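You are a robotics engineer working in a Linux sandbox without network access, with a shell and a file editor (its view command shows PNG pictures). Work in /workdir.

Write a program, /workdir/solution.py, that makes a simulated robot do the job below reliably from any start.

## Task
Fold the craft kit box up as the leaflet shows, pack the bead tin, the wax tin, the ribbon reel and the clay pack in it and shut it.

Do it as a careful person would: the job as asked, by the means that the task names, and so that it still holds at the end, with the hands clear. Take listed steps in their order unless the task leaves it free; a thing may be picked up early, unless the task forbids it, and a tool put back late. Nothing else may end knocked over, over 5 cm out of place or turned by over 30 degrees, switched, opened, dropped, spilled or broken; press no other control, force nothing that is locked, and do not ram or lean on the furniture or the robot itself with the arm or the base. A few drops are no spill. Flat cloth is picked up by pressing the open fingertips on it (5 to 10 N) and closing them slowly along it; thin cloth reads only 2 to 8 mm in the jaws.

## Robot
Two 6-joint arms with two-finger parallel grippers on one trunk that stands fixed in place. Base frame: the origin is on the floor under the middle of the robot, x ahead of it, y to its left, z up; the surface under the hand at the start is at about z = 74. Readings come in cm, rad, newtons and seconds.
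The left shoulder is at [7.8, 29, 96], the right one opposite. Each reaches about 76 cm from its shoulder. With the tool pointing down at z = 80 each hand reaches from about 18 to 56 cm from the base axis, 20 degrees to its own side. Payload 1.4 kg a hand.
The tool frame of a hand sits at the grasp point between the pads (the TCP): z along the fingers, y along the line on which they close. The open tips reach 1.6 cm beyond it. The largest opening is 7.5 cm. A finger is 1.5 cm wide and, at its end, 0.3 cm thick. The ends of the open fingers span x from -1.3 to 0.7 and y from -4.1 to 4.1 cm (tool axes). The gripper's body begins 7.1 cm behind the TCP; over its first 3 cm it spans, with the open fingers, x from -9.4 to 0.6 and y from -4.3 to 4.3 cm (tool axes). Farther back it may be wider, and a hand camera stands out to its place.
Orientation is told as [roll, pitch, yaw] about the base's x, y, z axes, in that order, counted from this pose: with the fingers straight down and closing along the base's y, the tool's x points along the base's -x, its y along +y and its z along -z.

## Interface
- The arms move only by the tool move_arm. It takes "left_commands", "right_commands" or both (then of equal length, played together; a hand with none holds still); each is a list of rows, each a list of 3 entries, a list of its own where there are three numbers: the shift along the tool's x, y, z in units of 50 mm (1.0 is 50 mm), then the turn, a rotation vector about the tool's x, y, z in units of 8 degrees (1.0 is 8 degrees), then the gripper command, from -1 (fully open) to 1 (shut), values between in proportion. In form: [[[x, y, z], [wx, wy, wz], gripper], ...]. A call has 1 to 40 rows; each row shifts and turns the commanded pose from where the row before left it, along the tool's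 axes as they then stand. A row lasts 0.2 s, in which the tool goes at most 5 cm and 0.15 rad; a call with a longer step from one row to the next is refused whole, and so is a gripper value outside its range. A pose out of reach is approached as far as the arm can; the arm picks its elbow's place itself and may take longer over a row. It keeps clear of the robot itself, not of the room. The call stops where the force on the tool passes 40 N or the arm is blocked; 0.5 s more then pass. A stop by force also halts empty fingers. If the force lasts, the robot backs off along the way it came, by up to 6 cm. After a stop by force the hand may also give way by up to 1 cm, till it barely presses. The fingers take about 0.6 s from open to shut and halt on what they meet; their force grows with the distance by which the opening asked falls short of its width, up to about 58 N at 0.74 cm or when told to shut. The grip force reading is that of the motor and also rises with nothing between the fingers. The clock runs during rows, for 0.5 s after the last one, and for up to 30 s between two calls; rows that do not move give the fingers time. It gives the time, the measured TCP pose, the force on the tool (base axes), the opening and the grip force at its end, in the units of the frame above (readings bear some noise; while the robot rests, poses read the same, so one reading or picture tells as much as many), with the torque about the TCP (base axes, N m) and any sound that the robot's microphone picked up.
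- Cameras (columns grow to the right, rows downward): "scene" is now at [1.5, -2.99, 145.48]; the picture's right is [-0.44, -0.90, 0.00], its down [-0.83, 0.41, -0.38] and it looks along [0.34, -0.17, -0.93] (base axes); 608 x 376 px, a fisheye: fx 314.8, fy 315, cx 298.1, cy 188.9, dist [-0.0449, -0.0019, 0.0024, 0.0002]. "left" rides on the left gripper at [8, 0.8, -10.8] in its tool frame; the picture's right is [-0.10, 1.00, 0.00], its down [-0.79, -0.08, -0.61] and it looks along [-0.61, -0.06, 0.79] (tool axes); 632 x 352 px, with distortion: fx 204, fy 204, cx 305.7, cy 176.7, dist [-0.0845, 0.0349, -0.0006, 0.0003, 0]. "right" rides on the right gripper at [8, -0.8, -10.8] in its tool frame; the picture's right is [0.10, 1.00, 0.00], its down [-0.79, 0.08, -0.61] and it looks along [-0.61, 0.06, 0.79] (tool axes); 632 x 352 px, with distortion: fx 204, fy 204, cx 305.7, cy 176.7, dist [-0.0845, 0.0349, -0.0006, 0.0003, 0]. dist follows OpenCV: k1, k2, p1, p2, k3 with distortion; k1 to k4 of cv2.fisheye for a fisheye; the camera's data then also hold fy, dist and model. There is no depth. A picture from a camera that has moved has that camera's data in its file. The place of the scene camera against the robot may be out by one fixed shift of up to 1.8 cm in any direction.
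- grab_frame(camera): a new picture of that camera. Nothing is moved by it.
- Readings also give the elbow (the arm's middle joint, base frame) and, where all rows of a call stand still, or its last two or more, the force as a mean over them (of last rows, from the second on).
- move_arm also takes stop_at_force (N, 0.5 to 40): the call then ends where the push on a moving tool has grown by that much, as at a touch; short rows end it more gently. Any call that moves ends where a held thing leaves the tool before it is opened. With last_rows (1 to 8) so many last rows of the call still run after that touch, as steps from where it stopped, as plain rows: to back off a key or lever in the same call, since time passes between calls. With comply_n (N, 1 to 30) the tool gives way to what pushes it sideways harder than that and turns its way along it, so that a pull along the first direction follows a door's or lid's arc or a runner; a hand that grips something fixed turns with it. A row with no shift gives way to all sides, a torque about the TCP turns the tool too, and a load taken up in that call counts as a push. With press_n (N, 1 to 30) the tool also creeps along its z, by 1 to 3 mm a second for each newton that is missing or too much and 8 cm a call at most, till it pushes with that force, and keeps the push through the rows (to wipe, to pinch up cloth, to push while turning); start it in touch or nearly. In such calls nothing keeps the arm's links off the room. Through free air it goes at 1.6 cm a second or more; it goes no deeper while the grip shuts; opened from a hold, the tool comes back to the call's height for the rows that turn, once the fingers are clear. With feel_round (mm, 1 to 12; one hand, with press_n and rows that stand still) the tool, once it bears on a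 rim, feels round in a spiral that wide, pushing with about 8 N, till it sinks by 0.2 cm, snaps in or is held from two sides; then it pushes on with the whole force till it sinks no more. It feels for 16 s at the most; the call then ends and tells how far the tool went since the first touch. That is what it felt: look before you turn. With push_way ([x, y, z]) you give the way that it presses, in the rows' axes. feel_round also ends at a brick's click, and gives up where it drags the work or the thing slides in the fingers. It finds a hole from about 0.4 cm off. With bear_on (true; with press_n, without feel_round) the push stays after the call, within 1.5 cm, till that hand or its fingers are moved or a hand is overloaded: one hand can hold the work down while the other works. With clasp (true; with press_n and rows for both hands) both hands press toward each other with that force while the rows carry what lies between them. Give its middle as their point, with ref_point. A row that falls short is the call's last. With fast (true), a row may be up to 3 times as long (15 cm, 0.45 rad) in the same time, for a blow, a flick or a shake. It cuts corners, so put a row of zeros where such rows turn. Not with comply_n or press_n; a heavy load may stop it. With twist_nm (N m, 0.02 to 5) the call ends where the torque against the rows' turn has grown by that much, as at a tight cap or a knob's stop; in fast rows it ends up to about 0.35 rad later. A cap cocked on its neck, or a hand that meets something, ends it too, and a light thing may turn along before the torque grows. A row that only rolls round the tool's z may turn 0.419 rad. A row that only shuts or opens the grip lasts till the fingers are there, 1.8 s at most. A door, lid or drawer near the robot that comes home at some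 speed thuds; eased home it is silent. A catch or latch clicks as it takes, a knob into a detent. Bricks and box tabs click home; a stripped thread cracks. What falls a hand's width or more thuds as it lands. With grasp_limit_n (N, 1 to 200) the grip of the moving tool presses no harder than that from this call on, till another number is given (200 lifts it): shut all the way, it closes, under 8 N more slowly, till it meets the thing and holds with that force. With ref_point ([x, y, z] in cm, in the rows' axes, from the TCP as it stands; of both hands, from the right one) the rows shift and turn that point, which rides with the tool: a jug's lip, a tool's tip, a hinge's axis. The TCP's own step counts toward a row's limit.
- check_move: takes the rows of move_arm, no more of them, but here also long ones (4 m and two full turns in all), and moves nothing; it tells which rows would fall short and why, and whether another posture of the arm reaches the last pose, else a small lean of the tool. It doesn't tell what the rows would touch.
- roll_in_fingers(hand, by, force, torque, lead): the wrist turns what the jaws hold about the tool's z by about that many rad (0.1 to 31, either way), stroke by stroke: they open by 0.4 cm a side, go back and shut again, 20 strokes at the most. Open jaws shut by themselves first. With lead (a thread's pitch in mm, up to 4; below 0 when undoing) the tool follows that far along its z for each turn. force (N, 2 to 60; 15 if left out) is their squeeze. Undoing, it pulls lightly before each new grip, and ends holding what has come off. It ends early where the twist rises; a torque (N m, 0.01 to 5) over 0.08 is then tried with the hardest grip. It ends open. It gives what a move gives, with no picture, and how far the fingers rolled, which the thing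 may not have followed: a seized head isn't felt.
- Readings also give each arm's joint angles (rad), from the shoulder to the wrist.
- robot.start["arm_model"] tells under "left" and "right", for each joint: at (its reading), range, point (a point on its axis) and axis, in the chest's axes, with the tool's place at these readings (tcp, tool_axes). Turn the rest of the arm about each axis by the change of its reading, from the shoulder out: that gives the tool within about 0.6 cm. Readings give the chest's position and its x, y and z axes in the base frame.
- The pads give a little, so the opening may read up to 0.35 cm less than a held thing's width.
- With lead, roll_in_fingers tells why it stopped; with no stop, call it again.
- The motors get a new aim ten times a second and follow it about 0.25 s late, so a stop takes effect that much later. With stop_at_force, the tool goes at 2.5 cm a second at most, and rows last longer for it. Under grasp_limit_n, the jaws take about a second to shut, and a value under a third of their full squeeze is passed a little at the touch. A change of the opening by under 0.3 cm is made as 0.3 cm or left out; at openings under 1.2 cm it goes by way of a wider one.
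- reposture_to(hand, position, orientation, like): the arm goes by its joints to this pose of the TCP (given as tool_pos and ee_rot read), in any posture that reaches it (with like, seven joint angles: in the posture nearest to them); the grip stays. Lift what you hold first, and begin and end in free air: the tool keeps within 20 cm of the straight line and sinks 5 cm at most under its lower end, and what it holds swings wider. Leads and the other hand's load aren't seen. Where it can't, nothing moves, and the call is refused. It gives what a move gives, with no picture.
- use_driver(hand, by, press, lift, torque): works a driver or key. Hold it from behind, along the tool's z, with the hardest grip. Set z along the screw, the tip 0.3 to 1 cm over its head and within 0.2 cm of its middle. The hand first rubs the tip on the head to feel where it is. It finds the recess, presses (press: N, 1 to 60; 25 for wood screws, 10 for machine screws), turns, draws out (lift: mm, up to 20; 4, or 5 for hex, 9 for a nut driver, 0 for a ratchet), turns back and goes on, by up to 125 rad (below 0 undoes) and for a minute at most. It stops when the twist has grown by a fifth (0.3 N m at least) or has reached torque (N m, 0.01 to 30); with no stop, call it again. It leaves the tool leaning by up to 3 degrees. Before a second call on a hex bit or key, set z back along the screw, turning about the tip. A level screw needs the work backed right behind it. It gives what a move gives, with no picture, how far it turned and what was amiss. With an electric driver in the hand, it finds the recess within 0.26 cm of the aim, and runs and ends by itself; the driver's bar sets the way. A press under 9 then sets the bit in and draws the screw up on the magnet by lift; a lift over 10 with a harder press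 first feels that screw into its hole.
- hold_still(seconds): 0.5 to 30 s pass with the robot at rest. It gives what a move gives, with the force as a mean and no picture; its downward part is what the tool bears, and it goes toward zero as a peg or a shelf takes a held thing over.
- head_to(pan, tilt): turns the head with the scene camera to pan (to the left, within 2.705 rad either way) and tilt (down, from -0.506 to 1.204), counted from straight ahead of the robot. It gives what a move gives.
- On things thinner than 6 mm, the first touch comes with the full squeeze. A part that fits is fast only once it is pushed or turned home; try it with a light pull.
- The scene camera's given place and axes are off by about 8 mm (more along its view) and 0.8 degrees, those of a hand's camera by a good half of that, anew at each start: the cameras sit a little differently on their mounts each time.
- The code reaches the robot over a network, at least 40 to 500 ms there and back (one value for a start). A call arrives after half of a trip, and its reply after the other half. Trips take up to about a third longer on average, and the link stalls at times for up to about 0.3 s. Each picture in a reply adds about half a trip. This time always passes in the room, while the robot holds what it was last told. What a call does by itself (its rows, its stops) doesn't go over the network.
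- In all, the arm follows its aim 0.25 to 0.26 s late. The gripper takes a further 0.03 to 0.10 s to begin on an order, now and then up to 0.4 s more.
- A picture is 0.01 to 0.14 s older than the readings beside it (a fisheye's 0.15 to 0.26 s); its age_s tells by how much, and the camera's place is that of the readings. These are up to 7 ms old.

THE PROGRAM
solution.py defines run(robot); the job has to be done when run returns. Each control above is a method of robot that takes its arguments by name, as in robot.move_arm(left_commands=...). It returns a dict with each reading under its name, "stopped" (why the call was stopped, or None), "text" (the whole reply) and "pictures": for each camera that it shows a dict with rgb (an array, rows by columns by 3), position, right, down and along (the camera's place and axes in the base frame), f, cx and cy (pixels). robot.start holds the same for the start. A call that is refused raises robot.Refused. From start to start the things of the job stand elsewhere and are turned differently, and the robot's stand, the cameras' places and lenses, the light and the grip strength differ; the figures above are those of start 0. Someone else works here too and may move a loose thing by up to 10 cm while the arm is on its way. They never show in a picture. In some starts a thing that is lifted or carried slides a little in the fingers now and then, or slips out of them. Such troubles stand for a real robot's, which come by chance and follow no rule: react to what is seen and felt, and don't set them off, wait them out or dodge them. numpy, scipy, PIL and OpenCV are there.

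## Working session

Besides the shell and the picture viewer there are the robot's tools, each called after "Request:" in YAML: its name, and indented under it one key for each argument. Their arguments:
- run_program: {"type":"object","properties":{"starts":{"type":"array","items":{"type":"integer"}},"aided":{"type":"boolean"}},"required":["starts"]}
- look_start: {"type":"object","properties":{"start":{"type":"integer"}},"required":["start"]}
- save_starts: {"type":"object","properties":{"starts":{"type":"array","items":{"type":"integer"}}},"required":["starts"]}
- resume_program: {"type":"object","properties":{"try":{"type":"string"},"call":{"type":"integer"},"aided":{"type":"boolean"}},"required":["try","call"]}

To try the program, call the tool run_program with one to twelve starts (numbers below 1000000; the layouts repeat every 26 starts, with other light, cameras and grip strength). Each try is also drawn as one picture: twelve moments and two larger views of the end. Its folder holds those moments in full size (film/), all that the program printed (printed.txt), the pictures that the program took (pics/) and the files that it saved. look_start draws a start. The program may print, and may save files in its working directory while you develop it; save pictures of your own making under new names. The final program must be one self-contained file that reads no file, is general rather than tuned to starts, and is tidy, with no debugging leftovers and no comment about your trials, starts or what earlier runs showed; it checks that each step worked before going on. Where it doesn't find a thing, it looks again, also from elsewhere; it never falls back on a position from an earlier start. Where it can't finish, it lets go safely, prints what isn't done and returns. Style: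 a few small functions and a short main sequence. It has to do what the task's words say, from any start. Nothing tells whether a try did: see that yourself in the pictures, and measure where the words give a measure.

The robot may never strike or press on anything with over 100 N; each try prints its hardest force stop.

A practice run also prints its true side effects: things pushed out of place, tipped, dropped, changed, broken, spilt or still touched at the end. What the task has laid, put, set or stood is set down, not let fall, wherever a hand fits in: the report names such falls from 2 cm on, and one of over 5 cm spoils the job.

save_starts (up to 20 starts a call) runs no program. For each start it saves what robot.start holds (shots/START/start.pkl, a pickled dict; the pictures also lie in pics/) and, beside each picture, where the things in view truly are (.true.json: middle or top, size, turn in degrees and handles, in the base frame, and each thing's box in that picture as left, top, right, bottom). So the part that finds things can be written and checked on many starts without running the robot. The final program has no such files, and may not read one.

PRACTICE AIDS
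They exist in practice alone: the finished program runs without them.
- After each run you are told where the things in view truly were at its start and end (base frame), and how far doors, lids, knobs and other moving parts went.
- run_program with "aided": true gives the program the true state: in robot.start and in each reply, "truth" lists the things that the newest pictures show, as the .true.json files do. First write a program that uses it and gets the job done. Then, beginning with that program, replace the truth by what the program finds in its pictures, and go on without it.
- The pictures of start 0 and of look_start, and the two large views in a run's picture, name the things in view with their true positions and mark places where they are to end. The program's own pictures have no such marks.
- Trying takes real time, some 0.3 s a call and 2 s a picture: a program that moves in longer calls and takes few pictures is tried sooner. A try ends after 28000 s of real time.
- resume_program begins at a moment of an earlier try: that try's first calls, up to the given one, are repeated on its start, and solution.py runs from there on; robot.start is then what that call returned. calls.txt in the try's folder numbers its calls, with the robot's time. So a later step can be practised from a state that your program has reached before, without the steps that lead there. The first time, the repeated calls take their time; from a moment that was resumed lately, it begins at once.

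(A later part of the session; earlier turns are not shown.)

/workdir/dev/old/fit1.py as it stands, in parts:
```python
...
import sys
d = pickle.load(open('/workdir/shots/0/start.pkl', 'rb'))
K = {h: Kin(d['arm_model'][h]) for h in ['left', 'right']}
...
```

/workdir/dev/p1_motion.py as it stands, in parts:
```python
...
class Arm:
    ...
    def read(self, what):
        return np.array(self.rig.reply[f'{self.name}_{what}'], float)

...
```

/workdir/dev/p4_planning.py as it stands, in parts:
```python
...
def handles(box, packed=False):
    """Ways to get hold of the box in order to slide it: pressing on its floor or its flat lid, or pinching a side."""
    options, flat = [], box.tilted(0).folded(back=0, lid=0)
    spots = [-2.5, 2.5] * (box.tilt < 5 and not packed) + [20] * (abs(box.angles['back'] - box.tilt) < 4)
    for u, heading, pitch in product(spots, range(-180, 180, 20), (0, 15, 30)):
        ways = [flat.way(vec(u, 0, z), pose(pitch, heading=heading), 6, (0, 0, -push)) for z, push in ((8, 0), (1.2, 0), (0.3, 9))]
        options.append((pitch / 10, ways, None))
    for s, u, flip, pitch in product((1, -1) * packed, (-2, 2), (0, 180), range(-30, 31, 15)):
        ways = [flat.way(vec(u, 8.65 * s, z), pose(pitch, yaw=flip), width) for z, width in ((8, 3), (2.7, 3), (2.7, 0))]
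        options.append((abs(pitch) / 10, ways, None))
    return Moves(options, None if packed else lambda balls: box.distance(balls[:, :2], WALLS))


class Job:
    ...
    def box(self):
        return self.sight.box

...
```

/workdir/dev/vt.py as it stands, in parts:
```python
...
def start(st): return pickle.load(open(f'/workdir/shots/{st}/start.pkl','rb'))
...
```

```bash
cd /workdir; cat dev/devlib.py dev/x1.py dev/mk.sh dev/logs.sh dev/vt.py dev/truth.py dev/mont.py dev/old/dry.py
```

```text
import pickle, time, functools
LOG = open('log.txt', 'w'); T = {}; SHOTS = []; G = type('G', (), dict(job=None, old={}, pics=[], t0=time.time()))
def say(*a): print(*[round(float(x), 1) if isinstance(x, (float, np.floating)) else x for x in a], file=LOG, flush=True)
def note_truth(r):
    for t in r.get('truth', []): T[t['name']] = dict(t, when=r.get('time_s'))
_call = Rig.call
def dev_call(s, control, **a):
    r = _call(s, control, **a); note_truth(r); G.n = getattr(G, 'n', 0) + 1
    if r['stopped']: say('   STOP', G.n, r['stopped'][:120])
    for l in r['text'].lower().split('\n'):
        if any(x in l for x in ('sound', 'heard', 'click', 'thud', 'micro', 'short', 'reach', 'body')) and l[:40] != (r['stopped'] or '').lower()[:40]: say('   TEXT', G.n, l[:170])
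    return r
Rig.call = dev_call
def dev_picture(s, camera):
    x = s.robot.grab_frame(camera=camera); note_truth(x); G.n = getattr(G, 'n', 0) + 1; return x['pictures'][camera]
Rig.picture = dev_picture
def fmt(v, p=1): return ','.join('%.*f' % (p, x) for x in v)
def state():
    if 'craft kit box' not in T: return ''
    b = true_box(T); new = {k: round(v) for k, v in b.angles.items() if abs(v - G.old.get(k, 0)) >= 1.5}; G.old.update(new)
    return '[%.1f %.1f y%d%s] ' % (b.x, b.y, b.yaw, ' t%d' % b.tilt if b.tilt else '') + ' '.join('%s%d' % (SHORT[k], v) for k, v in new.items())
def log(arm, tag=''):
    b, w = G.job.box.tilted(0), arm.way
    say('  %s %s at %s err %s F %s w%.1f |' % (tag, arm.name[0], fmt(b.local(arm.point(w.off))), fmt((arm.point(w.off) - w.at) @ b.R), fmt(arm.read('ft_force') @ b.R, 0), arm.width()), state())
_update = Sight.update
def dev_update(s, view, guesses=({},), **k):
    pre = (s.box, s.errors.copy(), s.doubt.copy()); ok = _update(s, view, guesses, **k); n = len(SHOTS)
    SHOTS.append(dict(camera=view.camera, view=view, pre=pre, guesses=guesses, T=dict(T), ok=ok, box=s.fit.box, errors=s.fit.errors))
    cv2.imwrite('look%03d.jpg' % n, draw(s.fit.box, view.correct(s.fit.errors[CAMERAS[view.camera]]), 1, '%d %s %.2f' % (n, ok, s.fit.share))); view.correct(s.errors[CAMERAS[view.camera]])
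    if 'craft kit box' in T:
        b = true_box(T); bad = {SHORT[k]: '%d/%d' % (s.box.angles[k], v) for k, v in b.angles.items() if abs(s.box.angles[k] - v) > 6 and any(NAMES.get(m[14:], m[14:]) == k and t['when'] and t['when'] >= s.rig.reply['time_s'] - .01 for m, t in T.items())}
        off = vec(s.box.x - b.x, s.box.y - b.y, s.box.yaw - b.yaw, s.box.tilt - b.tilt)
        if not ok or bad or abs(off[2:]).max() > 4 or abs(off[:2]).max() > 2.2: say('   look', n, view.camera, ok, '%.2f' % s.fit.share, fmt(off), bad)
    elif not ok: say('   look', n, view.camera, ok, '%.2f' % s.fit.share)
    return ok
Sight.update = dev_update
_arrange = Job.arrange
def dev_arrange(s, *a, **k):
    t = time.time(); plans = _arrange(s, *a, **k); t = time.time() - t
    if max(p.cost for p in plans) > 8 or len(plans) > 1: say('   plans', *['%s%.0f%s' % (p.arm.name[0], p.cost, p.notes if len(str(p.notes)) < 40 else '') for p in plans])
    return plans
Job.arrange = dev_arrange
_slide = Job.slide
def dev_slide(s, plan, goal):
    b = s.box; _slide(s, plan, goal); say('   slide %s%.0f' % (plan.arm.name[0], plan.cost), *[fmt((x.x, x.y, x.yaw), 0) for x in (b, goal, s.box)])
Job.slide = dev_slide
_look = Job.look
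def dev_look(s, *a, **k):
    _look(s, *a, **k)
    if getattr(G, 'tag', None): say(G.tag, 'c%d t%d' % (G.n, s.rig.reply['time_s']), '#%d' % (len(SHOTS) - 1), state() or ' '.join('%s%d' % (SHORT[n], x) for n, x in s.box.angles.items() if abs(x) > 2)); G.tag = None
Job.look = dev_look
def traced(name):
    f = globals()[name]
    def g(*a, **k):
        r = f(*a, **k); G.tag = (getattr(G, 'tag', None) or '') + ' ' + name; return r
    globals()[name] = g
def dump():
    for s in SHOTS:
        v = s['view']
        if not isinstance(v, tuple): s['view'] = (v.camera, v.picture, v.pivots, v.turns, v.balls)
        for k in ('box',): s[k] = s[k] if isinstance(s[k], tuple) else (s[k].x, s[k].y, s[k].yaw, s[k].angles, s[k].tilt)
        b = s['pre'][0]; s['pre'] = (b if isinstance(b, tuple) else (b.x, b.y, b.yaw, b.angles, b.tilt), *s['pre'][1:])
    pickle.dump(SHOTS, open('shots.pkl', 'wb'))
def checkpoint(job, name):
    b = job.box; s = job.sight
    pickle.dump(dict(n=G.n, box=(b.x, b.y, b.yaw, b.angles, b.tilt), errors=s.errors, doubt=s.doubt, fingers=s.fingers, room=job.room.__dict__, packed=job.packed, T=T), open('cp_%s.pkl' % name, 'wb'))
    say('== %s c%d t%d real %d' % (name, G.n, job.rig.reply['time_s'], time.time() - G.t0))
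def begin(robot, cp=None):
    job = G.job = Job(robot); note_truth(robot.start)
    if cp is None:
        job.survey(); say('room', job.room.tray, job.room.leaflet, state())
    else:
        c = pickle.loads(cp); s = job.sight; s.box, s.errors, s.doubt, s.fingers, job.packed = Box(*c['box']), c['errors'], c['doubt'], c['fingers'], c['packed']
        job.room = Room.__new__(Room); job.room.__dict__ = c['room']; T.update({k: v for k, v in c['T'].items() if k not in T}); G.n = c['n']
        for arm in job.rig.arms:
            e = s.errors[CAMERAS[arm.name]]; arm.offsets, arm.shift = np.radians(e[:6]), e[6:]; arm.anchor()
    return job
def guarded(f):
    def run(robot):
        try: f(robot)
        except Failed as e: say('FAILED', e)
        finally: dump(); say('end real %d' % (time.time() - G.t0))
    return run
for n in ('catch', 'overfold'): traced(n)
@guarded
def run(robot):
    job = begin(robot, CP)
    for flap in ('left side', 'right side'): raise_flap(job, flap, 83)
    for arm in job.rig.arms: job.park(arm)
    job.look(); checkpoint(job, 'sides')
#!/bin/bash
# mk.sh exp.py [checkpoint.pkl]
cd /workdir/dev; cat p[0-5]_*.py truth.py devlib.py > ../solution.py
if [ -n "$2" ]; then python3 -c "import sys,base64,pickle;d=open('/workdir/$2','rb').read();print('import base64\nCP=base64.b64decode(%r)'%base64.b64encode(d).decode());print('resume call',pickle.loads(d)['n'],file=sys.stderr)" >> ../solution.py; else echo "CP=None" >> ../solution.py; fi
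cat $1 >> ../solution.py; python3 -m py_compile ../solution.py
#!/bin/bash
# logs.sh [run number] : logs of all starts of a run
cd /workdir; n=${1:-$(ls runs | tail -1 | cut -c1-3)}
for d in runs/${n}_*; do echo "##### $d"; cut -c1-${2:-220} $d/log.txt; grep -A12 Traceback $d/printed.txt | tail -6; done; date
import glob,pickle,sys,time,json
for f in sorted(glob.glob('/workdir/dev/p[0-5]_*.py')): exec(compile(open(f).read(),f,'exec'))
exec(open('/workdir/dev/truth.py').read())
class Replay(Rig):
    def __init__(s, r): s.reply = r; s.arms = s.left, s.right = Arm(s, 'left'), Arm(s, 'right')
    def picture(s, camera): return s.P if hasattr(s, 'P') else s.reply['pictures'][camera]
    def at(s, shot): s.reply, s.P = shot['r'], shot['P']; return shot['camera']
def start(st): return pickle.load(open(f'/workdir/shots/{st}/start.pkl','rb'))
LAY=pickle.load(open('/workdir/tmp/lay.pkl','rb'))
def sheet(ims, cols, f='tmp/a.png'):
    h, w = ims[0].shape[:2]; ims = [cv2.resize(i, (w, h)) for i in ims]; ims += [ims[0] * 0] * (-len(ims) % cols)
    cv2.imwrite(f, np.vstack([np.hstack(ims[i:i + cols]) for i in range(0, len(ims), cols)]))
def shots(r): return pickle.load(open(glob.glob(f'/workdir/runs/{r}*/shots.pkl')[0], 'rb'))
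np.set_printoptions(legacy="1.25", precision=1, suppress=True, linewidth=200)
NAMES = {'front wall': 'front', 'wall top': 'top', 'inner wall': 'inner', 'back wall': 'back', 'left lid wing': 'left wing', 'right lid wing': 'right wing', 'lid flap': 'tuck'}
SHORT = {'front': 'F', 'top': 'T', 'inner': 'I', 'right side': 'RS', 'left side': 'LS', 'right front ear': 'rfe', 'left front ear': 'lfe', 'right back ear': 'rbe', 'left back ear': 'lbe', 'back': 'B', 'lid': 'L', 'left wing': 'lw', 'tuck': 'tk', 'right wing': 'rw', 'base': 'b'}
def true_box(T):
    b = T['craft kit box']; t = b['tilt'] if b['tilt'] > 2 else 0
    return Box(*(vec(*b['centre']) - turn(2, b['yaw'] + 90) @ vec(7.65 * (1 - np.cos(np.radians(t))) + .15*np.sin(np.radians(t)), 0, 0))[:2], (b['yaw'] + 270) % 360 - 180, {NAMES.get(n[14:], n[14:]): t['now'] for n, t in T.items() if 'now' in t}, t)
def draw(box, view, k=1, text=''):
    im = cv2.resize(view.picture['rgb'][..., ::-1], None, fx=k, fy=k, interpolation=cv2.INTER_CUBIC)
    pts, out, panel, rim = seen_edges(box.frames(), view)
    for p, r in zip(view.pixels(pts), rim): cv2.circle(im, tuple(int(x) for x in np.round(((p + .5) * k - .5) * 8)), 7, (255, 0, 0) if r else (0, 200, 0), -1, cv2.LINE_AA, 3)
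    cv2.putText(im, text, (5, 20), 0, .6, (0, 255, 0), 2); return im
import cv2, numpy as np, sys, glob
# usage: mont.py out cols scale files...
out, cols, sc = sys.argv[1], int(sys.argv[2]), float(sys.argv[3])
ims=[]
for f in sys.argv[4:]:
    im=cv2.imread(f)
    if 'left' in f.split('/')[-1] or 'right' in f.split('/')[-1]: im=cv2.rotate(im,cv2.ROTATE_180)
    c=np.zeros((376,632,3),np.uint8)
    if im.shape[0]>376 or im.shape[1]>632: 
        k=min(376/im.shape[0],632/im.shape[1]); im=cv2.resize(im,None,fx=k,fy=k,interpolation=cv2.INTER_AREA)
    c[:im.shape[0],:im.shape[1]]=im[:376,:632]
    c=cv2.resize(c,None,fx=sc,fy=sc,interpolation=cv2.INTER_CUBIC if sc>1 else cv2.INTER_AREA)
    cv2.putText(c,f.split('/')[-1][:-4],(5,18),0,0.55,(0,255,0),2)
    ims.append(c)
while len(ims)%cols: ims.append(np.zeros_like(ims[0]))
cv2.imwrite(out,np.vstack([np.hstack(ims[i:i+cols]) for i in range(0,len(ims),cols)]))
# offline check of planners: python3 dev/dry.py  (exec solution.py, fake arms)
exec(open('/workdir/solution.py').read().replace("LOG = open('log.txt', 'w')","import sys; LOG = sys.stdout"))
class A:
    def __init__(s,n): s.name=n; s.side=1 if n=='left' else -1
L,R=A('left'),A('right')
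```

```bash
cd /workdir/dev/old; for f in ops2 ops3 ops5 ops6; do echo "#### $f"; cat $f.py; done
```

```text
#### ops2
Z = vec(0, 0, 1)
def leaning(box, arm, at, pitch, yaw):
    """Box-frame turn of a tool that is yawed against the arm's heading and pitched away from the shoulder."""
    p = box.world(at); h = np.degrees(np.arctan2(p[1] - 30 * arm.side, p[0] - 6))
    return turn(2, h - box.yaw) @ turn(1, -pitch) @ turn(2, yaw)
def raised(way, z): return way._replace(at=vec(*way.at[:2], TABLE + z), force=np.zeros(3))
def rise(arm, z=12, width=None):
    w = arm.way; at = arm.point(w.off)
    arm.go([w._replace(force=np.zeros(3), at=at + Z * .5, width=width), raised(w._replace(at=at, width=width), z)], step=2)
def park(arm, z=24):
    arm.swing(Way(vec(30, 30 * arm.side, TABLE + z), DOWN, TIP, arm.way.width, np.zeros(3)))
def wall_grips(box, arm, s, us=(0,), rolls=(0, 10, 20, 30), then=()):
    for u in us:
      for flip in (0, 180):
        for roll in rolls:
            for slant in range(-30, 41, 10):
                R = turn(0, -s * roll) @ turn(1, -slant) @ turn(2, flip)
                at = box.folded(left_side=90 - roll, right_side=90 - roll).on('left side' if s > 0 else 'right side', u, s * 10.6)
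                at0 = box.on('left side' if s > 0 else 'right side', u, s * 11.5)
                yield Plan(arm, [box.way(at0 + 6 * Z, R, 5), box.way(at0 - Z, R, 5), box.way(at, R, 5)] + [b.way(at, R, 5) for b in then], abs(roll - 10) * .3 + abs(slant) * .2, flip=flip, roll=roll, slant=slant, u=u)
def take(arm, plan, limit=30):
    arm.swing(raised(plan.ways[0], 13)); arm.go(plan.ways[:2], step=1.5)
    arm.go([plan.ways[2]._replace(width=0)], grasp_limit_n=limit); arm.grip(0, limit)

BLADE = np.array([(x, y, -3.6) for x in (0.8, -3.6) for y in (-1.25, 1.25)])
def tipped(towards, degrees):
    """Leans an upright thing towards a level direction."""
    return Rotation.from_rotvec(np.cross(Z, towards) * np.radians(degrees)).as_matrix()
def ear_sweeps(box, arm, s, e, rho=4.2, end=140):
    angles = np.radians([0, 25, 50, 75, 100, 120, end])
    normals = [vec(-e * np.sin(a), s * -np.cos(a), 0) * -1 for a in angles]
    path = [vec(e * (7.32 + rho * np.cos(a)), s * (8.9 - rho * np.sin(a)), 1.3 + 1.2 * np.sin(min(a, 1.57))) + .6 * n for a, n in zip(angles, normals)]
    start = path[0] + vec(0, s * 2.2, 0)
    weights = (3, 3, 2, .5, .2, .5, 1)
    for pitch in range(-10, 46, 10):
        for yaw in range(-90, 91, 30):
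          for l0, l1 in ((0, 0), (15, 0), (30, 0), (15, 15), (30, 15), (30, 30), (40, 15)):
            R0 = leaning(box, arm, path[3], pitch, yaw)
            Rs = [tipped(n, l) @ R0 for n, l in zip(normals, np.interp(angles, [.9, 1.8], [l0, l1]))]
            bad = [(-(BLADE @ (R @ DOWN).T) @ n).max() for R, n in zip(Rs, normals)]
            cost = 6 * np.dot(weights, np.maximum(bad, 0)) + .1 * (l0 + l1)
            ways = [box.way(start + 6 * Z, Rs[0], 0), box.way(start, Rs[0], 0)] + [box.way(p, R, 0) for p, R in zip(path, Rs)]
            ways += [ways[-3], ways[-4], ways[-4]._replace(at=ways[-4].at + 5.5 * Z)]
            plan = Plan(arm, ways, cost, pitch=pitch, yaw=yaw, lean=(l0, l1), bad=np.array(bad))
            plan.cost += 15 * max(0, 5.5 - (plan.balls[0][:, :15, 2] - plan.balls[1][:15]).min() + TABLE)
            yield plan
def carried(way, box, goal):
    return way._replace(at=goal.world(box.local(way.at)), R=goal.R @ box.R.T @ way.R)
def holding(arm): return Plan(arm, [arm.way])
def last(plan): return plan.balls[0][-1], plan.balls[1]
#### ops3
def roll_overs(box, arm, tilt=18):
    for flip in (1, -1):
      for v in (0, -3, 3):
        for slant in range(-30, 41, 10):
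          for lean in (30, 20):
            O = lambda l: turn(1, -l) @ turn(0, slant) @ turn(2, 90 * flip)
            face = vec(-.6, -flip * .8, -.5)
            up = box.tilted(tilt, 7.65)
            ways = [up.way(vec(-20.5, v, 6), O(lean + tilt), 0, off=face), up.way(vec(-20.5, v, .3), O(lean + tilt), 0, off=face)]
            boxes = [up, up]
            def push(b, a, top, inner, r, w, R, off, N, S=0):
                c = b.folded(front=a, top=top, inner=inner)
                boxes.append(b); ways.append(b.way(c.on('inner', -r, v, -.15), R, w, c.frame('inner')[0] @ vec(S, 0, N), off))
            for t, a, S in ((1, -3, 1), (1, 12, 1.2), (1, 28, 1), (.8, 44, .5), (.5, 58, 0)):
                push(box.tilted(tilt * t, 7.65), a, 5, 4, 17.7, 0, O(lean + tilt * t), face, 1.5, S)
            for a, top, inner, r, l, w, N in ((75, 8, 5, 16.2, lean, 0, 2), (91, 10, 8, 16.4, lean, 0, 3), (91, 30, 8, 16.4, lean, 0, 4), (91, 50, 8, 16.4, lean, 3, 4), (91, 70, 8, 16.4, lean, 4.8, 4), (91, 88, 8, 16.4, lean * .8, 4.8, 4),
                                           (91, 92, 28, 16.4, lean / 2, 4.2, 5), (91, 92, 50, 16.3, 5, 3.4, 5), (91, 92, 72, 16.1, 0, 2.2, 1), (90, 90, 86, 16.1, 0, 1.4, 0)):
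                push(box, a, top, inner, r, w, O(l), finger(w, -flip), N)
            plan = Plan(arm, ways, abs(v) + (30 - lean) * .5 + abs(slant - 15 * flip) * .2, flip=flip, v=v, slant=slant, lean=lean)
            plan.boxes = boxes
            yield plan
def settle(arm):
    p, R = arm.pose()
    arm.way = arm.way._replace(at=p + R @ arm.way.off, R=R); arm.q = inverse(arm.side, p, R)
def with_wall(way, box, s, degrees):
    """The holder's way after it has turned its wall up by so many degrees."""
    spin, pivot = box.R @ turn(0, s * degrees) @ box.R.T, box.world(vec(0, s * 8.65, .15))
    return way._replace(at=pivot + spin @ (way.at - pivot), R=spin @ way.R)

def compliance(arm):
    w = arm.way; _, _, points, axes = forward(arm.side, arm.q)
    J = np.cross(axes, (w.at - points) / 100)
    return 100 * J.T @ (J / STIFFNESS[:, None])
def insist(arm, most=12, within=.45, tries=3):
    """Pushes harder till the tool is at its place; gives the extra force."""
    first = arm.way.force
    for _ in range(tries):
        miss = arm.way.at - arm.point(arm.way.off)
        if np.linalg.norm(miss) < within: break
        force = arm.way.force + np.linalg.solve(compliance(arm) + .1 * np.eye(3), miss)
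        arm.go([arm.way._replace(force=force * min(1, most / np.linalg.norm(force)))])
    return arm.way.force - first
#### ops5
def off_table(plan, least=1.5):
    """Adds the cost of coming near the table with anything but the fingers' ends."""
    centres, radii = plan.balls
    big = radii > 0.9
    plan.floor = (centres[:, big, 2] - radii[big]).min() - TABLE
    plan.cost += 15 * max(least - plan.floor, 0)
    return plan
def blend(a, b, t):
    return Box(*(a.origin + (b.origin - a.origin) * t)[:2], a.yaw + (b.yaw - a.yaw) * t, a.angles)
def tip_ups(arm, s, boxes):
    """Pinches a side wall of the tray and takes it through these places."""
    for u in (-2, 0, 2):
        for slant in range(-10, 51, 10):
            R = turn(1, -slant)
            b = boxes[0]; at = vec(u, s * 8.65, 2.0); back = R @ Z
            ways = [b.way(at + 7 * back, R, 4), b.way(at + 3.5 * back, R, 4), b.way(at, R, 4)]
            ways += [b.way(at, R, 0)._replace(force=-3 * Z) for b in boxes[1:]]
            yield off_table(Plan(arm, ways, abs(slant - 30) * .1, u=u, slant=slant))
def tipping(a, b):
    return [blend(a, b, min(t / 75, 1)).tilted(t, 7.65) for t in (0, 10, 20, 30, 45, 60, 75, 88)] + [b.tilted(50, 7.65)]
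EDGE = np.array([(x, 0, 1.6 - h) for h in np.arange(0, 5, .25) for x in (0.7, -1.3 - h)])
def ear_presses(box, arm, s, e):
    for flip in (0, 180):
      for pitch in range(-10, 41, 10):
        R = turn(1, -pitch) @ turn(2, flip)
        edge = (EDGE - TIP) @ (R @ DOWN).T + 1.5 * Z
        lead = (-e * edge[edge[:, 2] < 4.6, 0]).max()
        def way(a, g, w, z=1.5): return box.way(vec(e * (7.32 - a + lead), s * (8.8 - g + w / 2), z), R, w)
        ways = [way(-4, 3.6, 5, 8), way(-4, 3.6, 5), way(0, 3.6, 5), way(2.2, 3.2, 4.4), way(3.4, 2.4, 3.2), way(4.4, 1.5, 1.9), way(5, 1.35, 1.5),
                way(3, 3, 4.4), way(-1, 3.6, 5), way(-2, 3.6, 5, 8)]
        yield off_table(Plan(arm, ways, 4 * lead, flip=flip, pitch=pitch, lead=lead))
def front_grips(box, arm, then=()):
    for v in (-4, 0, 4):
        for flip in (1, -1):
            for slant in range(-40, 41, 10):
                R = turn(0, slant) @ turn(2, 90 * flip); at = vec(-7.3, v, 2.2)
                yield Plan(arm, [box.way(at + 6 * Z, R, 4), box.way(at, R, 4)] + [b.way(at, R, 4) for b in then], abs(slant) * .1, v=v, flip=flip, slant=slant)
def lid_pushes(box, arm, states):
    for v in (-3, 0, 3):
        for pitch in range(0, 41, 10):
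            ways = []; first_pitch = pitch
            for back, lid, force in states:
                pitch = first_pitch * np.interp(back + lid, [45, 100], [1, 0]); R = turn(1, -pitch)
                b = box.folded(back=back, lid=lid); corner = b.on('lid', 26.75, v, -.15)
                if back + lid < 95: at = corner + vec(1.0 + 2.2 * np.tan(np.radians(pitch)), 0, -2.2)
                else: at = b.on('lid', 24.2, v, -.15) + vec(1.0, 0, 0)
                ways.append(box.way(at, R, 0, b.frame('lid')[0] @ vec(0, 0, force)))
            first = ways[0]._replace(at=ways[0].at + box.R @ vec(2.5, 0, 0), force=np.zeros(3))
            yield Plan(arm, [first._replace(at=first.at + 8 * Z), first] + ways, first_pitch * .3, v=v, pitch=first_pitch)
def flatten(arm, plan, d=4.9, N=20):
    way = plan.notes['way']
    arm.swing(way(-d, 8, 15, 7.5)); arm.go([way(-d, 1.3, 15, 7.5), way(-d, .3, 15, 7.5, N)], step=1.3, grasp_limit_n=200)
    arm.go([way(-d, .3, 28, 5.5, N), way(-d, .3, 28, 3.6, N), way(-d, .3, 20, 2.6, N), way(-d + 1.25, .3, 0, 2.5, N, pin=False), way(-d, .3, 25, 2.6, N * .7)], step=.5)
    arm.go([way(-d, .3, 28, 4.6, N * .7), way(-d, .3, 22, 6, N * .7), way(-d, .3, 20, 7.5, N * .7)], step=.25)
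    arm.go([way(-d, 1, 20, 7.5), way(-d, 8, 10, 7.5)], step=2)
def backstops(box, arm):
    for v in (-3, 0):
        for flip in (1, -1):
            for lean in (20, 30):
                for slant in range(-40, 41, 10):
                    R = turn(1, -lean) @ turn(0, slant) @ turn(2, 90 * flip); at = vec(-8.3, v, 1.8)
                    yield Plan(arm, [box.way(at + vec(-2, 0, 7), R, 0), box.way(at - vec(1.5, 0, 0), R, 0), box.way(at, R, 0)], abs(slant) * .1, v=v, flip=flip, slant=slant, lean=lean)
def lid_pushes(box, arm, states):
    for v in (0, 3):
      for yaw in (0, 45, 90, -45, -90):
       for roll in (0, 15, -15):
        for first_pitch in range(0, 41, 10):
            ways = []
            for back, lid, force in states:
                pitch = first_pitch * np.interp(back + lid, [45, 100], [1, 0]); R = turn(0, roll) @ turn(1, -pitch) @ turn(2, yaw)
                b = box.folded(back=back, lid=lid); corner = b.on('lid', 26.75, v, -.15)
                if back + lid < 95: at = corner + vec(1.0 + 2.2 * np.tan(np.radians(pitch)), 0, -2.2)
                else: at = b.on('lid', 24.2, v, -.15) + vec(np.interp(lid, [45, 80], [1, 0]), 0, 0)
                ways.append(box.way(at, R, 0, b.frame('lid')[0] @ vec(0, 0, force)))
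            first = ways[0]._replace(at=ways[0].at + box.R @ vec(2.5, 0, 0), force=np.zeros(3))
            yield Plan(arm, [first._replace(at=first.at + 8 * Z), first] + ways, first_pitch * .3 + abs(roll) * .1, v=v, pitch=first_pitch, yaw=yaw, roll=roll)
#### ops6
WALLS = [p for p in PANELS if p != 'base']
def carries(box, arm, at, size, yaw, slot):
    heading = np.degrees(np.arctan2(at[1] - 30 * arm.side, at[0] - 6))
    for pitch in range(0, 46, 9):
        for a in ([heading + d for d in (0, -25, 25)] if yaw is None else [yaw + 180 * k for k in (-1, 0, 1)]):
            for b in (0, -90, 90, -20, 20):
                R, S = turn(2, a) @ turn(1, -pitch) @ DOWN, turn(2, b) @ turn(1, -pitch)
                p, q = vec(at[0], at[1], 74.4 + .35 + np.sin(np.radians(pitch))), vec(*slot, .3 + .35 + np.sin(np.radians(pitch)))
                q[:2] += S[:2, 2] * -.5; p[:2] += R[:2, 2] * .5
                ways = [Way(p + Z * z, R, TIP, size + 1, np.zeros(3)) for z in (8, 0)] + [box.way(q + z * Z, S, size + 1) for z in (8, 0)]
                yield off_table(Plan(arm, ways, .1 * pitch + .02 * abs(b), pitch=pitch, a=round(a), b=b).keep_off(box, .5, WALLS))
def lid_hooks(box, arm, states):
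    for flip in (1, -1):
        for slant in range(-40, 41, 10):
            ways = []
            for back, lid, r, lean, w, force in states:
                R = turn(1, lean) @ turn(0, slant) @ turn(2, 90 * flip)
                b = box.folded(back=back, lid=lid)
                ways.append(box.way(b.on('lid', 12.45 + r, 0, -.45), R, w, b.frame('lid')[0] @ vec(0, 0, force), finger(w, flip)))
            first = ways[0]._replace(at=ways[0].at + box.R @ vec(4, 0, -.5))
            yield off_table(Plan(arm, [first._replace(at=first.at + box.R @ vec(3, 0, 9)), first] + ways, abs(slant) * .1, flip=flip, slant=slant))
def tuck_pushes(box, arm, points):
    for flip in (1, -1):
        for slant in range(-30, 31, 10):
            R = turn(0, slant) @ turn(2, 90 * flip)
            yield off_table(Plan(arm, [box.way(vec(u, 0, z), turn(1, -35 if z < 5 else -22) @ R, 0, (F, 0, 0)) for u, z, F in points], abs(slant) * .2, flip=flip, slant=slant))
def lid_pushes(box, arm, states):
    for first_pitch in range(0, 41, 10):
        for roll in (0, -15, 15):
            ways = []
            for back, lid, r, force in states:
                R = turn(0, roll * (back + lid < 100)) @ turn(1, -first_pitch * np.interp(back + lid, [45, 100], [1, 0]))
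                b = box.folded(back=back, lid=lid)
                ways.append(box.way(b.on('lid', 12.45 + min(r, 14.3), 0, -.15), R, 7, b.frame('lid')[0] @ vec(0, 0, force), vec(.7, 0, 1.6 - 2.4 * (r > 14))))
            first = ways[0]._replace(at=ways[0].at + box.R @ vec(2.5, 0, 0))
            yield off_table(Plan(arm, [first._replace(at=first.at + 9 * Z), first] + ways, first_pitch * .3 + abs(roll), pitch=first_pitch, roll=roll))
```

```bash
cd /workdir/dev/old; for f in e24 e25 e26 e32 e33 e34; do echo "#### $f"; cat $f.py; done; cat ../../tmp/*.txt 2>/dev/null | head -5
```

```text
#### e24
def run(robot):
    D, L, R = begin(robot)
    for s, worker, holder, es in ((1, L, R, (-1, 1)), (-1, R, L, (1, -1))):
        park(worker)
        box = D.box; goals = {-1: Box(47, 14, -5), 1: Box(33, 14, -8)}
        hold = cheapest(wall_grips(box, holder, -s, us=(-3, 0), rolls=(5,), then=goals.values())); show('hold', hold)
        take(holder, hold); settle(holder); D.log(holder, 'held')
        for e in es:
            D.go(holder, [carried(holder.way, D.box, goals[e])], 'moved'); D.pic('scene')
            w = cheapest(p.keep_from(last(holding(holder))) for p in ear_sweeps(D.box, worker, s, e, end=125)); show('ear', w)
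            worker.swing(raised(w.ways[0], 12))
            D.go(worker, w.ways[:2], '', step=1.5)
            D.go(worker, w.ways[2:9], 'swept')
            D.go(worker, w.ways[9:], 'out', step=1.5)
            w = cheapest(p.keep_from(last(holding(holder))) for p in ear_presses(D.box, worker, s, e)); show('press', w)
            worker.swing(w.ways[0]); D.go(worker, w.ways[1:2], step=1.5)
            for k in range(2, 7): D.go(worker, [w.ways[k]], 'p%d' % k, still=2 * (k == 6))
            D.pic(worker.name)
            D.go(worker, w.ways[7:], 'out'); rise(worker, 14)
        park(worker)
        holder.grip(5); rise(holder); D.log(holder, 'free')
    park(L); D.pic('scene')
#### e25
def front(D, L, R):
    box, goal = D.box, Box(46, 15, -2, D.box.angles)
    hold, w = cheapest_pair(wall_grips(box, L, 1, us=(2, 3), rolls=(0,), then=[goal.tilted(18, 7.65), goal]), roll_overs(goal, R)); show('front', hold, w)
    take(L, hold, 200); settle(L); D.log(L, 'held')
    D.go(L, [carried(L.way, D.box, goal)], 'moved'); D.pic('scene')
    box = D.box; grip = L.way
    w = cheapest(p.keep_from(last(holding(L))) for p in roll_overs(box, R)); show('front', w)
    hs = [carried(grip, box, b) for k, b in enumerate(w.boxes)]
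    D.go(L, hs[:1], 'tilt')
    R.swing(raised(w.ways[0], 16)); D.go(R, w.ways[:2], 'down')
    extra = np.zeros(3)
    for k in range(2, len(w.ways)):
        D.together({L: [hs[k]._replace(force=-18 * Z * (k >= 8))], R: [w.ways[k]._replace(force=w.ways[k].force + extra * .7)]})
        if 8 <= k <= 14: extra = extra * .7 + insist(R)
        else: extra = extra * 0
        D.log(R, 'k%d %s' % (k, D.B.T @ R.way.force))
    R.grip(0, 25); D.log(R, 'squeezed'); D.pic('right')
    R.grip(3); D.log(R, 'open')
def run(robot):
    D, L, R = begin(robot)
    p = cheapest(wall_grips(D.box, R, -1, us=(0, -3), rolls=(-4,))); take(R, p); D.log(R, 'nudge'); R.grip(5); rise(R); park(R); D.log(R, 'free')
    front(D, L, R)
    rise(R, 14); park(R)
    D.go(L, [carried(L.way, D.box, Box(42, 16, 2))], 'moved'); L.grip(4); rise(L, 12); D.pic('scene')
    box = D.box
    p = cheapest(tip_ups(L, 1, tipping(box, Box(23.5, 17, 8)))); show('tip', p); say(p.floor)
    L.swing(raised(p.ways[0], 12)); L.go(p.ways[:3], step=1.5); L.grip(0); D.log(L, 'held')
    for k, w in enumerate(p.ways[3:]):
        D.go(L, [w], 'k%d' % k)
        if k in (2, 6): D.pic('scene')
    L.grip(4); D.log(L, 'open'); rise(L, 22); D.log(L, 'up'); park(L); D.pic('scene', 'left'); D.log(L, 'end')
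    say([(n, t.get('now')) for n, t in D.T.items() if 'lid' in n or 'tuck' in n])
#### e26
def run(robot):
    D, L, R = begin(robot)
    L.way = L.way._replace(width=0); R.way = R.way._replace(width=4.2)
    L.go([L.way._replace(force=-15 * Z)]); box = D.box
    O = lambda l: turn(1, -l) @ turn(0, 10) @ turn(2, 90)
    def way(l, w, z, u=-7.65): return box.way(vec(u + w / 2 - .15, -3, z), O(l), w)
    D.go(R, [way(0, 4.2, 1.0)], 'low')
    D.go(R, [way(0, 2.4, .9)], 'in')
    for S in (25, 40, 200):
        D.go(R, [way(0, 2, .9)._replace(width=0)], 'S%d' % S, still=3, grasp_limit_n=S)
        if width(R) < 1.2: break
    for l in (6, 12, -4, 12):
        if width(R) < 1.2: break
        D.go(R, [way(l, 1.6, 1.1)._replace(width=0)], 'l%d' % l, step=.5)
    D.pic('right'); R.grip(3); D.log(R, 'open')
    rise(R, 14); park(R)
    L.go([L.way._replace(force=0 * Z)])
    D.go(L, [carried(L.way, D.box, Box(42, 16, 2))], 'moved'); L.grip(4); rise(L, 12); D.pic('scene')
    box = D.box; end = Box(25, 17, 8)
    p = cheapest(tip_ups(L, 1, tipping(box, end) + [end.tilted(30, 7.65), Box(28, 17, 8).tilted(15, 7.65), Box(29, 17, 8)])); show('tip', p); say(p.floor)
    L.swing(raised(p.ways[0], 12)); L.go(p.ways[:3], step=1.5); L.grip(0); D.log(L, 'held')
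    for k, w in enumerate(p.ways[3:]):
        D.go(L, [w], 'k%d' % k)
    L.grip(4); D.log(L, 'open'); rise(L, 22); D.log(L, 'up'); park(L); D.pic('scene', 'left'); D.log(L, 'end')
    say([(n, t.get('now')) for n, t in D.T.items() if 'lid' in n or 'tuck' in n])
#### e32
def run(robot):
    D, L, R = begin(robot); D.pic('left')
    p = cheapest(flap_plans(D.box, L, 'tuck')); way = p.notes['way']; d = 2.5; N = 22; th = 29; Lg = 3.95
    L.swing(way(-d, 7, -2, 7.5)); L.go([way(-d, 1.3, -2, 7.5), way(3.75 - d, .15, -2, 7.5, N, pin=False)], step=1.3, grasp_limit_n=200)
    D.go(L, [way(3.75 - d, .15, -2, 4.4, N, pin=False)], 'sq', step=9, still=3, grasp_limit_n=16)
    x = -2.0
    for t, w in ((10, 4.2), (20, 3.5), (30, 3.3)):
        D.go(L, [way(x, .3, t, w, N, side=3)], 't%d' % t, step=.5)
        if D.box.angles['tuck'] > 85: break
    L.go([way(x, .3, 20, 7.5, N / 2)], step=1, grasp_limit_n=200); D.go(L, [way(x, 1, 20, 7.5), way(x, 7, 0, 7.5)], 'out', step=2)
    for name in ('right wing', 'left wing'):
        flatten(L, cheapest(flap_plans(D.box, L, name))); D.log(L, name)
    park(L); D.pic('scene')
    box = D.box; up = box.tilted(box.angles['back'], 7.65); end = Box(37, 10, 42)
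    p = cheapest(tip_ups(L, 1, [up, blend(box, end, .5).tilted(18, 7.65), end])); show('down', p)
    L.swing(raised(p.ways[0], 16)); L.go(p.ways[:3], step=1.5); L.grip(0); D.log(L, 'held')
    L.go(p.ways[3:]); L.grip(4); rise(L, 22); park(L); D.pic('scene'); D.log(L, 'free')
    box = D.box; e = box.angles['back']
    states = [(e, 0, 0), (45, 0, .5), (60, 0, .7), (75, 0, 1), (89, 0, 1), (90, 15, 1.5), (90, 30, 1.5), (90, 45, 1.5), (90, 58, 1.5)]
    h, w = cheapest_pair(corner_grips(box, R), lid_pushes(box, L, states), 2); show('close', w, h)
    R.swing(raised(h.ways[0], 14)); R.go(h.ways); R.grip(0, 40); D.log(R, 'hold')
    L.swing(w.ways[0]); L.go(w.ways[1:2])
    D.go(L, w.ways[2:], 'creased'); D.go(L, w.ways[-2:3:-1], 'back')
    L.go([L.way._replace(at=L.way.at + box.R @ vec(4, 0, 4), force=0 * Z)]); D.pic('scene'); D.log(L, 'off')
#### e33
def pack(D, R):
    for name, size, slot in (('bead tin', 4.8, (3.1, 3.5)), ('ribbon reel', 5, (3.1, -3.5)), ('wax tin', 4.2, (-2.7, 3.5)), ('clay pack', 3.8, (-2.5, -3.5))):
        t = D.T[name]; p = cheapest(carries(D.box, R, t['centre'], size, t['yaw'] if 'clay' in name else None, slot)); show(name, p)
        w = p.ways
        R.swing(w[0]._replace(width=7.3)); D.go(R, [w[1]._replace(width=7.3)], 'down', step=1.5)
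        R.go([w[1]._replace(width=0)], step=9, still=4, grasp_limit_n=5); say(width(R), R.read('grip_force'))
        R.go([w[0]._replace(width=0)], step=1.5); R.swing(w[2]._replace(width=0)); D.go(R, [w[3]._replace(width=0, force=-2 * Z)], 'set', step=1.2)
        R.go([w[3]], step=9, still=2); R.go([w[2]], step=1.5); D.pic('right'); say(D.box.local(vec(*D.T[name]['centre'])), D.T[name]['tilt'])
def run(robot):
    D, L, R = begin(robot)
    pack(D, R); park(R); D.pic('scene'); say('CALL', D.reply['time_s'])
    box = D.box; e = box.angles['back']
    states = [(e, 0, 13, 60, 0, 0), (45, 0, 11.5, 55, 0, .5), (60, 0, 10, 48, 0, 1), (75, 2, 8.5, 40, 0, 1.5), (88, 6, 7, 37, 0, 2), (90, 20, 6, 37, 3, 3), (90, 35, 5.2, 37, 6, 3.5), (90, 50, 4.8, 37, 6.3, 4), (90, 66, 4.6, 37, 6, 4), (90, 70, 4.6, 37, 5.8, 5), (90, 80, 4.6, 37, 5.8, 12), (90, 90, 4.6, 37, 5.8, 15)]
    points = [(-10.5, 9, 0), (-9.5, 3.6, 0), (-8.2, 3.6, 0), (-11.5, 4, 0), (-11.5, 7.5, 0), (-9.5, 7.5, 0), (-8.5, 7.2, 2), (-7.5, 6.8, 3.5), (-6.6, 6.4, 4.5), (-5.8, 6.1, 4.5)]
    w = cheapest(lid_hooks(box, L, states)); h = cheapest(p.keep_from(last(w)) for p in tuck_pushes(box, R, points)); show('close', w, h)
    R.swing(raised(h.ways[0], 14)); D.go(R, h.ways[:3], 'stop')
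    L.swing(w.ways[0]); D.go(L, w.ways[1:2], 'under')
    for k in range(2, 11): D.go(L, [w.ways[k]], str(states[k - 2]))
    for k in range(3, 10):
        D.go(R, [h.ways[k]], str(points[k]))
        if k in (4, 9): D.pic('right')
    for k in range(11, 13): D.go(L, [w.ways[k]], str(states[k - 2]))
    D.pic('right'); D.go(R, [h.ways[4]], 'away'); D.go(L, w.ways[13:], 'home'); D.pic('right')
    L.grip(7); rise(L, 16); D.log(L, 'off'); D.pic('right'); rise(R, 18); park(L); park(R); D.call('hold_still', seconds=10); D.pic('scene'); D.log(L, 'end')
#### e34
def run(robot):
    D, L, R = begin(robot)
    box = D.box; e = box.angles['back']
    states = [(e, 0, 15, 0), (45, 0, 15, .3), (60, 1, 15, .5), (75, 3, 15, .8), (88, 6, 15, 1), (90, 18, 11.5, 1.5), (90, 32, 9, 2), (90, 45, 7, 2.5)]
    tucks = [(58, 42, 0, 3), (58, 52, 1.5, 3), (58, 68, 3, 3), (59, 85, 4.5, 3.5), (61, 104, 5, 4), (66, 106, 5, 4), (72, 106, 5, 5), (77, 106, 5, 12), (83, 106, 4, 16)]
    states += [(90, a, 7, F) for a, _, _, F in tucks] + [(90, 90, 7, 16)]
    tips = [box.folded(back=90, lid=a, tuck=t).on('tuck', 30.8, 0, -.15) for a, t, _, _ in tucks]
    points = [(-12, 4.9, 0), (-9.5, 3.6, 0), (-8.2, 3.6, 0), (-12, 4, 0), (-12, tips[0][2] - 1.6, 0)] + [(min(p[0] - .3, -5.7), max(p[2] - 1.6, 5.4), t[2]) for p, t in zip(tips, tucks)]
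    w = cheapest(lid_pushes(box, L, states)); h = cheapest(p.keep_from(last(w)) for p in tuck_pushes(box, R, points)); show('close', w, h)
    R.swing(raised(h.ways[0], 14)); D.go(R, h.ways[:3], 'stop')
    L.swing(w.ways[0]); D.go(L, w.ways[1:10], '45')
    new = D.box; w.ways = [carried(x, box, new) for x in w.ways]; h.ways = [carried(x, box, new) for x in h.ways]
    D.go(L, w.ways[10:11], '58')
    D.go(R, h.ways[3:5], 'clear')
    for k in range(len(tucks)):
        D.together({L: [w.ways[10 + k]], R: [h.ways[5 + k]]}); D.log(R, str(tucks[k])); say('      ', D.tip(L, L.way.off), L.read('ft_force'))
        if k in (0, 4, 6): D.pic('right')
    D.pic('right'); D.go(R, [h.ways[-1]._replace(force=0 * Z), h.ways[4]], 'away'); D.go(L, w.ways[-1:], 'home'); D.pic('right')
    rise(L, 16); D.log(L, 'off'); D.pic('right'); rise(R, 18); park(L); park(R); D.call('hold_still', seconds=10); D.pic('scene'); D.log(L, 'end')
```

```bash
cd /workdir; python3 - <<'E'
import re
s=open('dev/p4_planning.py').read()
s=s.replace("spots = [-2.5, 2.5] * (box.tilt < 5 and not packed) + [20] * (abs(box.angles['back'] - box.tilt) < 4)",
"spots = ([-2.5, 2.5] if box.tilt < 5 and not packed else []) + ([20] if abs(box.angles['back'] - box.tilt) < 4 else [])")
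open('dev/p4_planning.py','w').write(s)
import pickle
L=pickle.load(open('tmp/lay.pkl','rb'))
print(type(L)); x=L[0]; print(type(x)); 
for k,v in (x.items() if isinstance(x,dict) else enumerate(x)): print(k, str(v)[:230])
r=pickle.load(open('shots/0/start.pkl','rb')); print(r.keys())
E
```

```text
<class 'dict'>
<class 'dict'>
craft kit box {'name': 'craft kit box', 'centre': [37.7, 16.8, 74.1], 'size': [17.3, 15.3, 0.3], 'yaw': -98.0, 'tilt': 0, 'foot_top_z': [74.0, 74.3], 'box': [262, 79, 371, 167]}
bead tin {'name': 'bead tin', 'centre': [58.1, -12.1, 75.3], 'size': [4.8, 4.8, 1.8], 'yaw': 171.0, 'tilt': 0, 'foot_top_z': [74.4, 76.2]}
craft kit box inside {'name': 'craft kit box inside', 'top': [37.9, 16.8, 74.3], 'size': [14.6, 11.6], 'yaw': -98.0}
wax tin {'name': 'wax tin', 'centre': [48.6, -10.6, 75.3], 'size': [4.2, 4.2, 1.8], 'yaw': 171.0, 'tilt': 0, 'foot_top_z': [74.4, 76.2], 'box': [174, 177, 197, 197]}
ribbon reel {'name': 'ribbon reel', 'centre': [56.5, -21.6, 75.3], 'size': [5.0, 5.0, 1.8], 'yaw': 171.0, 'tilt': 0, 'foot_top_z': [74.4, 76.2], 'box': [142, 205, 168, 225]}
clay pack {'name': 'clay pack', 'centre': [47.0, -20.1, 75.3], 'size': [5.6, 3.8, 1.8], 'yaw': 171.0, 'tilt': 0, 'foot_top_z': [74.4, 76.2], 'box': [125, 170, 156, 196]}
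craft kit box front wall {'name': 'craft kit box front wall', 'centre': [27.7, 18.3, 74.1], 'moves': 'turns', 'axis': [0.14, 0.99, 0.0], 'pivot': [30.1, 17.9, 74.1], 'now': -0.0, 'shut_open': [90.0, 0.0], 'box': [260, 42, 380, 88]}
craft kit box wall top {'name': 'craft kit box wall top', 'centre': [25.0, 18.6, 74.1], 'moves': 'turns', 'axis': [0.14, 0.99, 0.0], 'pivot': [25.4, 18.6, 74.1], 'now': -0.0, 'shut_open': [90.0, 0.0], 'box': [264, 38, 378, 55]}
craft kit box right front ear {'name': 'craft kit box right front ear', 'centre': [26.0, 7.3, 74.1], 'handles': [[23.8, 8.1, 74.1]], 'moves': 'turns', 'axis': [0.14, 0.99, 0.0], 'pivot': [28.9, 6.9, 74.1], 'now': -0.0, 'shut_open': [90.0, 0.0], 'box': [230, 34
craft kit box inner wall {'name': 'craft kit box inner wall', 'centre': [22.3, 19.0, 74.1], 'handles': [[20.8, 19.2, 74.1]], 'moves': 'turns', 'axis': [0.14, 0.99, 0.0], 'pivot': [24.7, 18.7, 74.1], 'now': -0.0, 'shut_open': [90.0, 0.0], 'box': [264, -5, 
craft kit box right side {'name': 'craft kit box right side', 'centre': [36.2, 5.9, 74.1], 'moves': 'turns', 'axis': [-0.99, 0.14, 0.0], 'pivot': [36.5, 8.3, 74.1], 'now': 0.0, 'shut_open': [90.0, 0.0], 'box': [231, 77, 266, 160]}
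supplies tray {'name': 'supplies tray', 'centre': [52.6, -16.1, 74.5], 'size': [21.0, 21.0, 1.0], 'yaw': 171.0, 'tilt': 0, 'foot_top_z': [74.0, 75.0], 'box': [103, 156, 215, 230]}
craft kit box left front ear {'name': 'craft kit box left front ear', 'centre': [29.1, 29.2, 74.1], 'handles': [[26.7, 28.6, 74.1]], 'moves': 'turns', 'axis': [0.14, 0.99, 0.0], 'pivot': [32.0, 28.9, 74.1], 'now': -0.0, 'shut_open': [90.0, 0.0], 'box': [370, 
craft kit box left side {'name': 'craft kit box left side', 'centre': [39.3, 27.8, 74.1], 'moves': 'turns', 'axis': [0.99, -0.14, 0.0], 'pivot': [38.9, 25.4, 74.1], 'now': 0.0, 'shut_open': [90.0, 0.0], 'box': [350, 90, 398, 166]}
craft kit box back wall {'name': 'craft kit box back wall', 'centre': [47.7, 15.4, 74.1], 'moves': 'turns', 'axis': [-0.14, -0.99, 0.0], 'pivot': [45.3, 15.8, 74.1], 'now': -0.0, 'shut_open': [90.0, 0.0], 'box': [265, 161, 350, 185]}
craft kit box right back ear {'name': 'craft kit box right back ear', 'centre': [46.1, 4.5, 74.1], 'handles': [[48.2, 4.6, 74.1]], 'moves': 'turns', 'axis': [-0.14, -0.99, 0.0], 'pivot': [43.4, 4.8, 74.1], 'now': 0.0, 'shut_open': [90.0, 0.0], 'box': [246, 15
dict_keys(['stopped', 'text', 'time_s', 'left_tool_pos', 'left_ee_rot', 'left_ft_force', 'left_moment', 'left_gripper_width', 'left_grip_force', 'left_joint angles', 'left_elbow', 'right_tool_pos', 'right_ee_rot', 'right_ft_force', 'right_moment', 'right_gripper_width', 'right_grip_force', 'right_joint angles', 'right_elbow', 'chest position', 'chest axes', 'head pan, tilt', 'pictures', 'arm_model'])
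```

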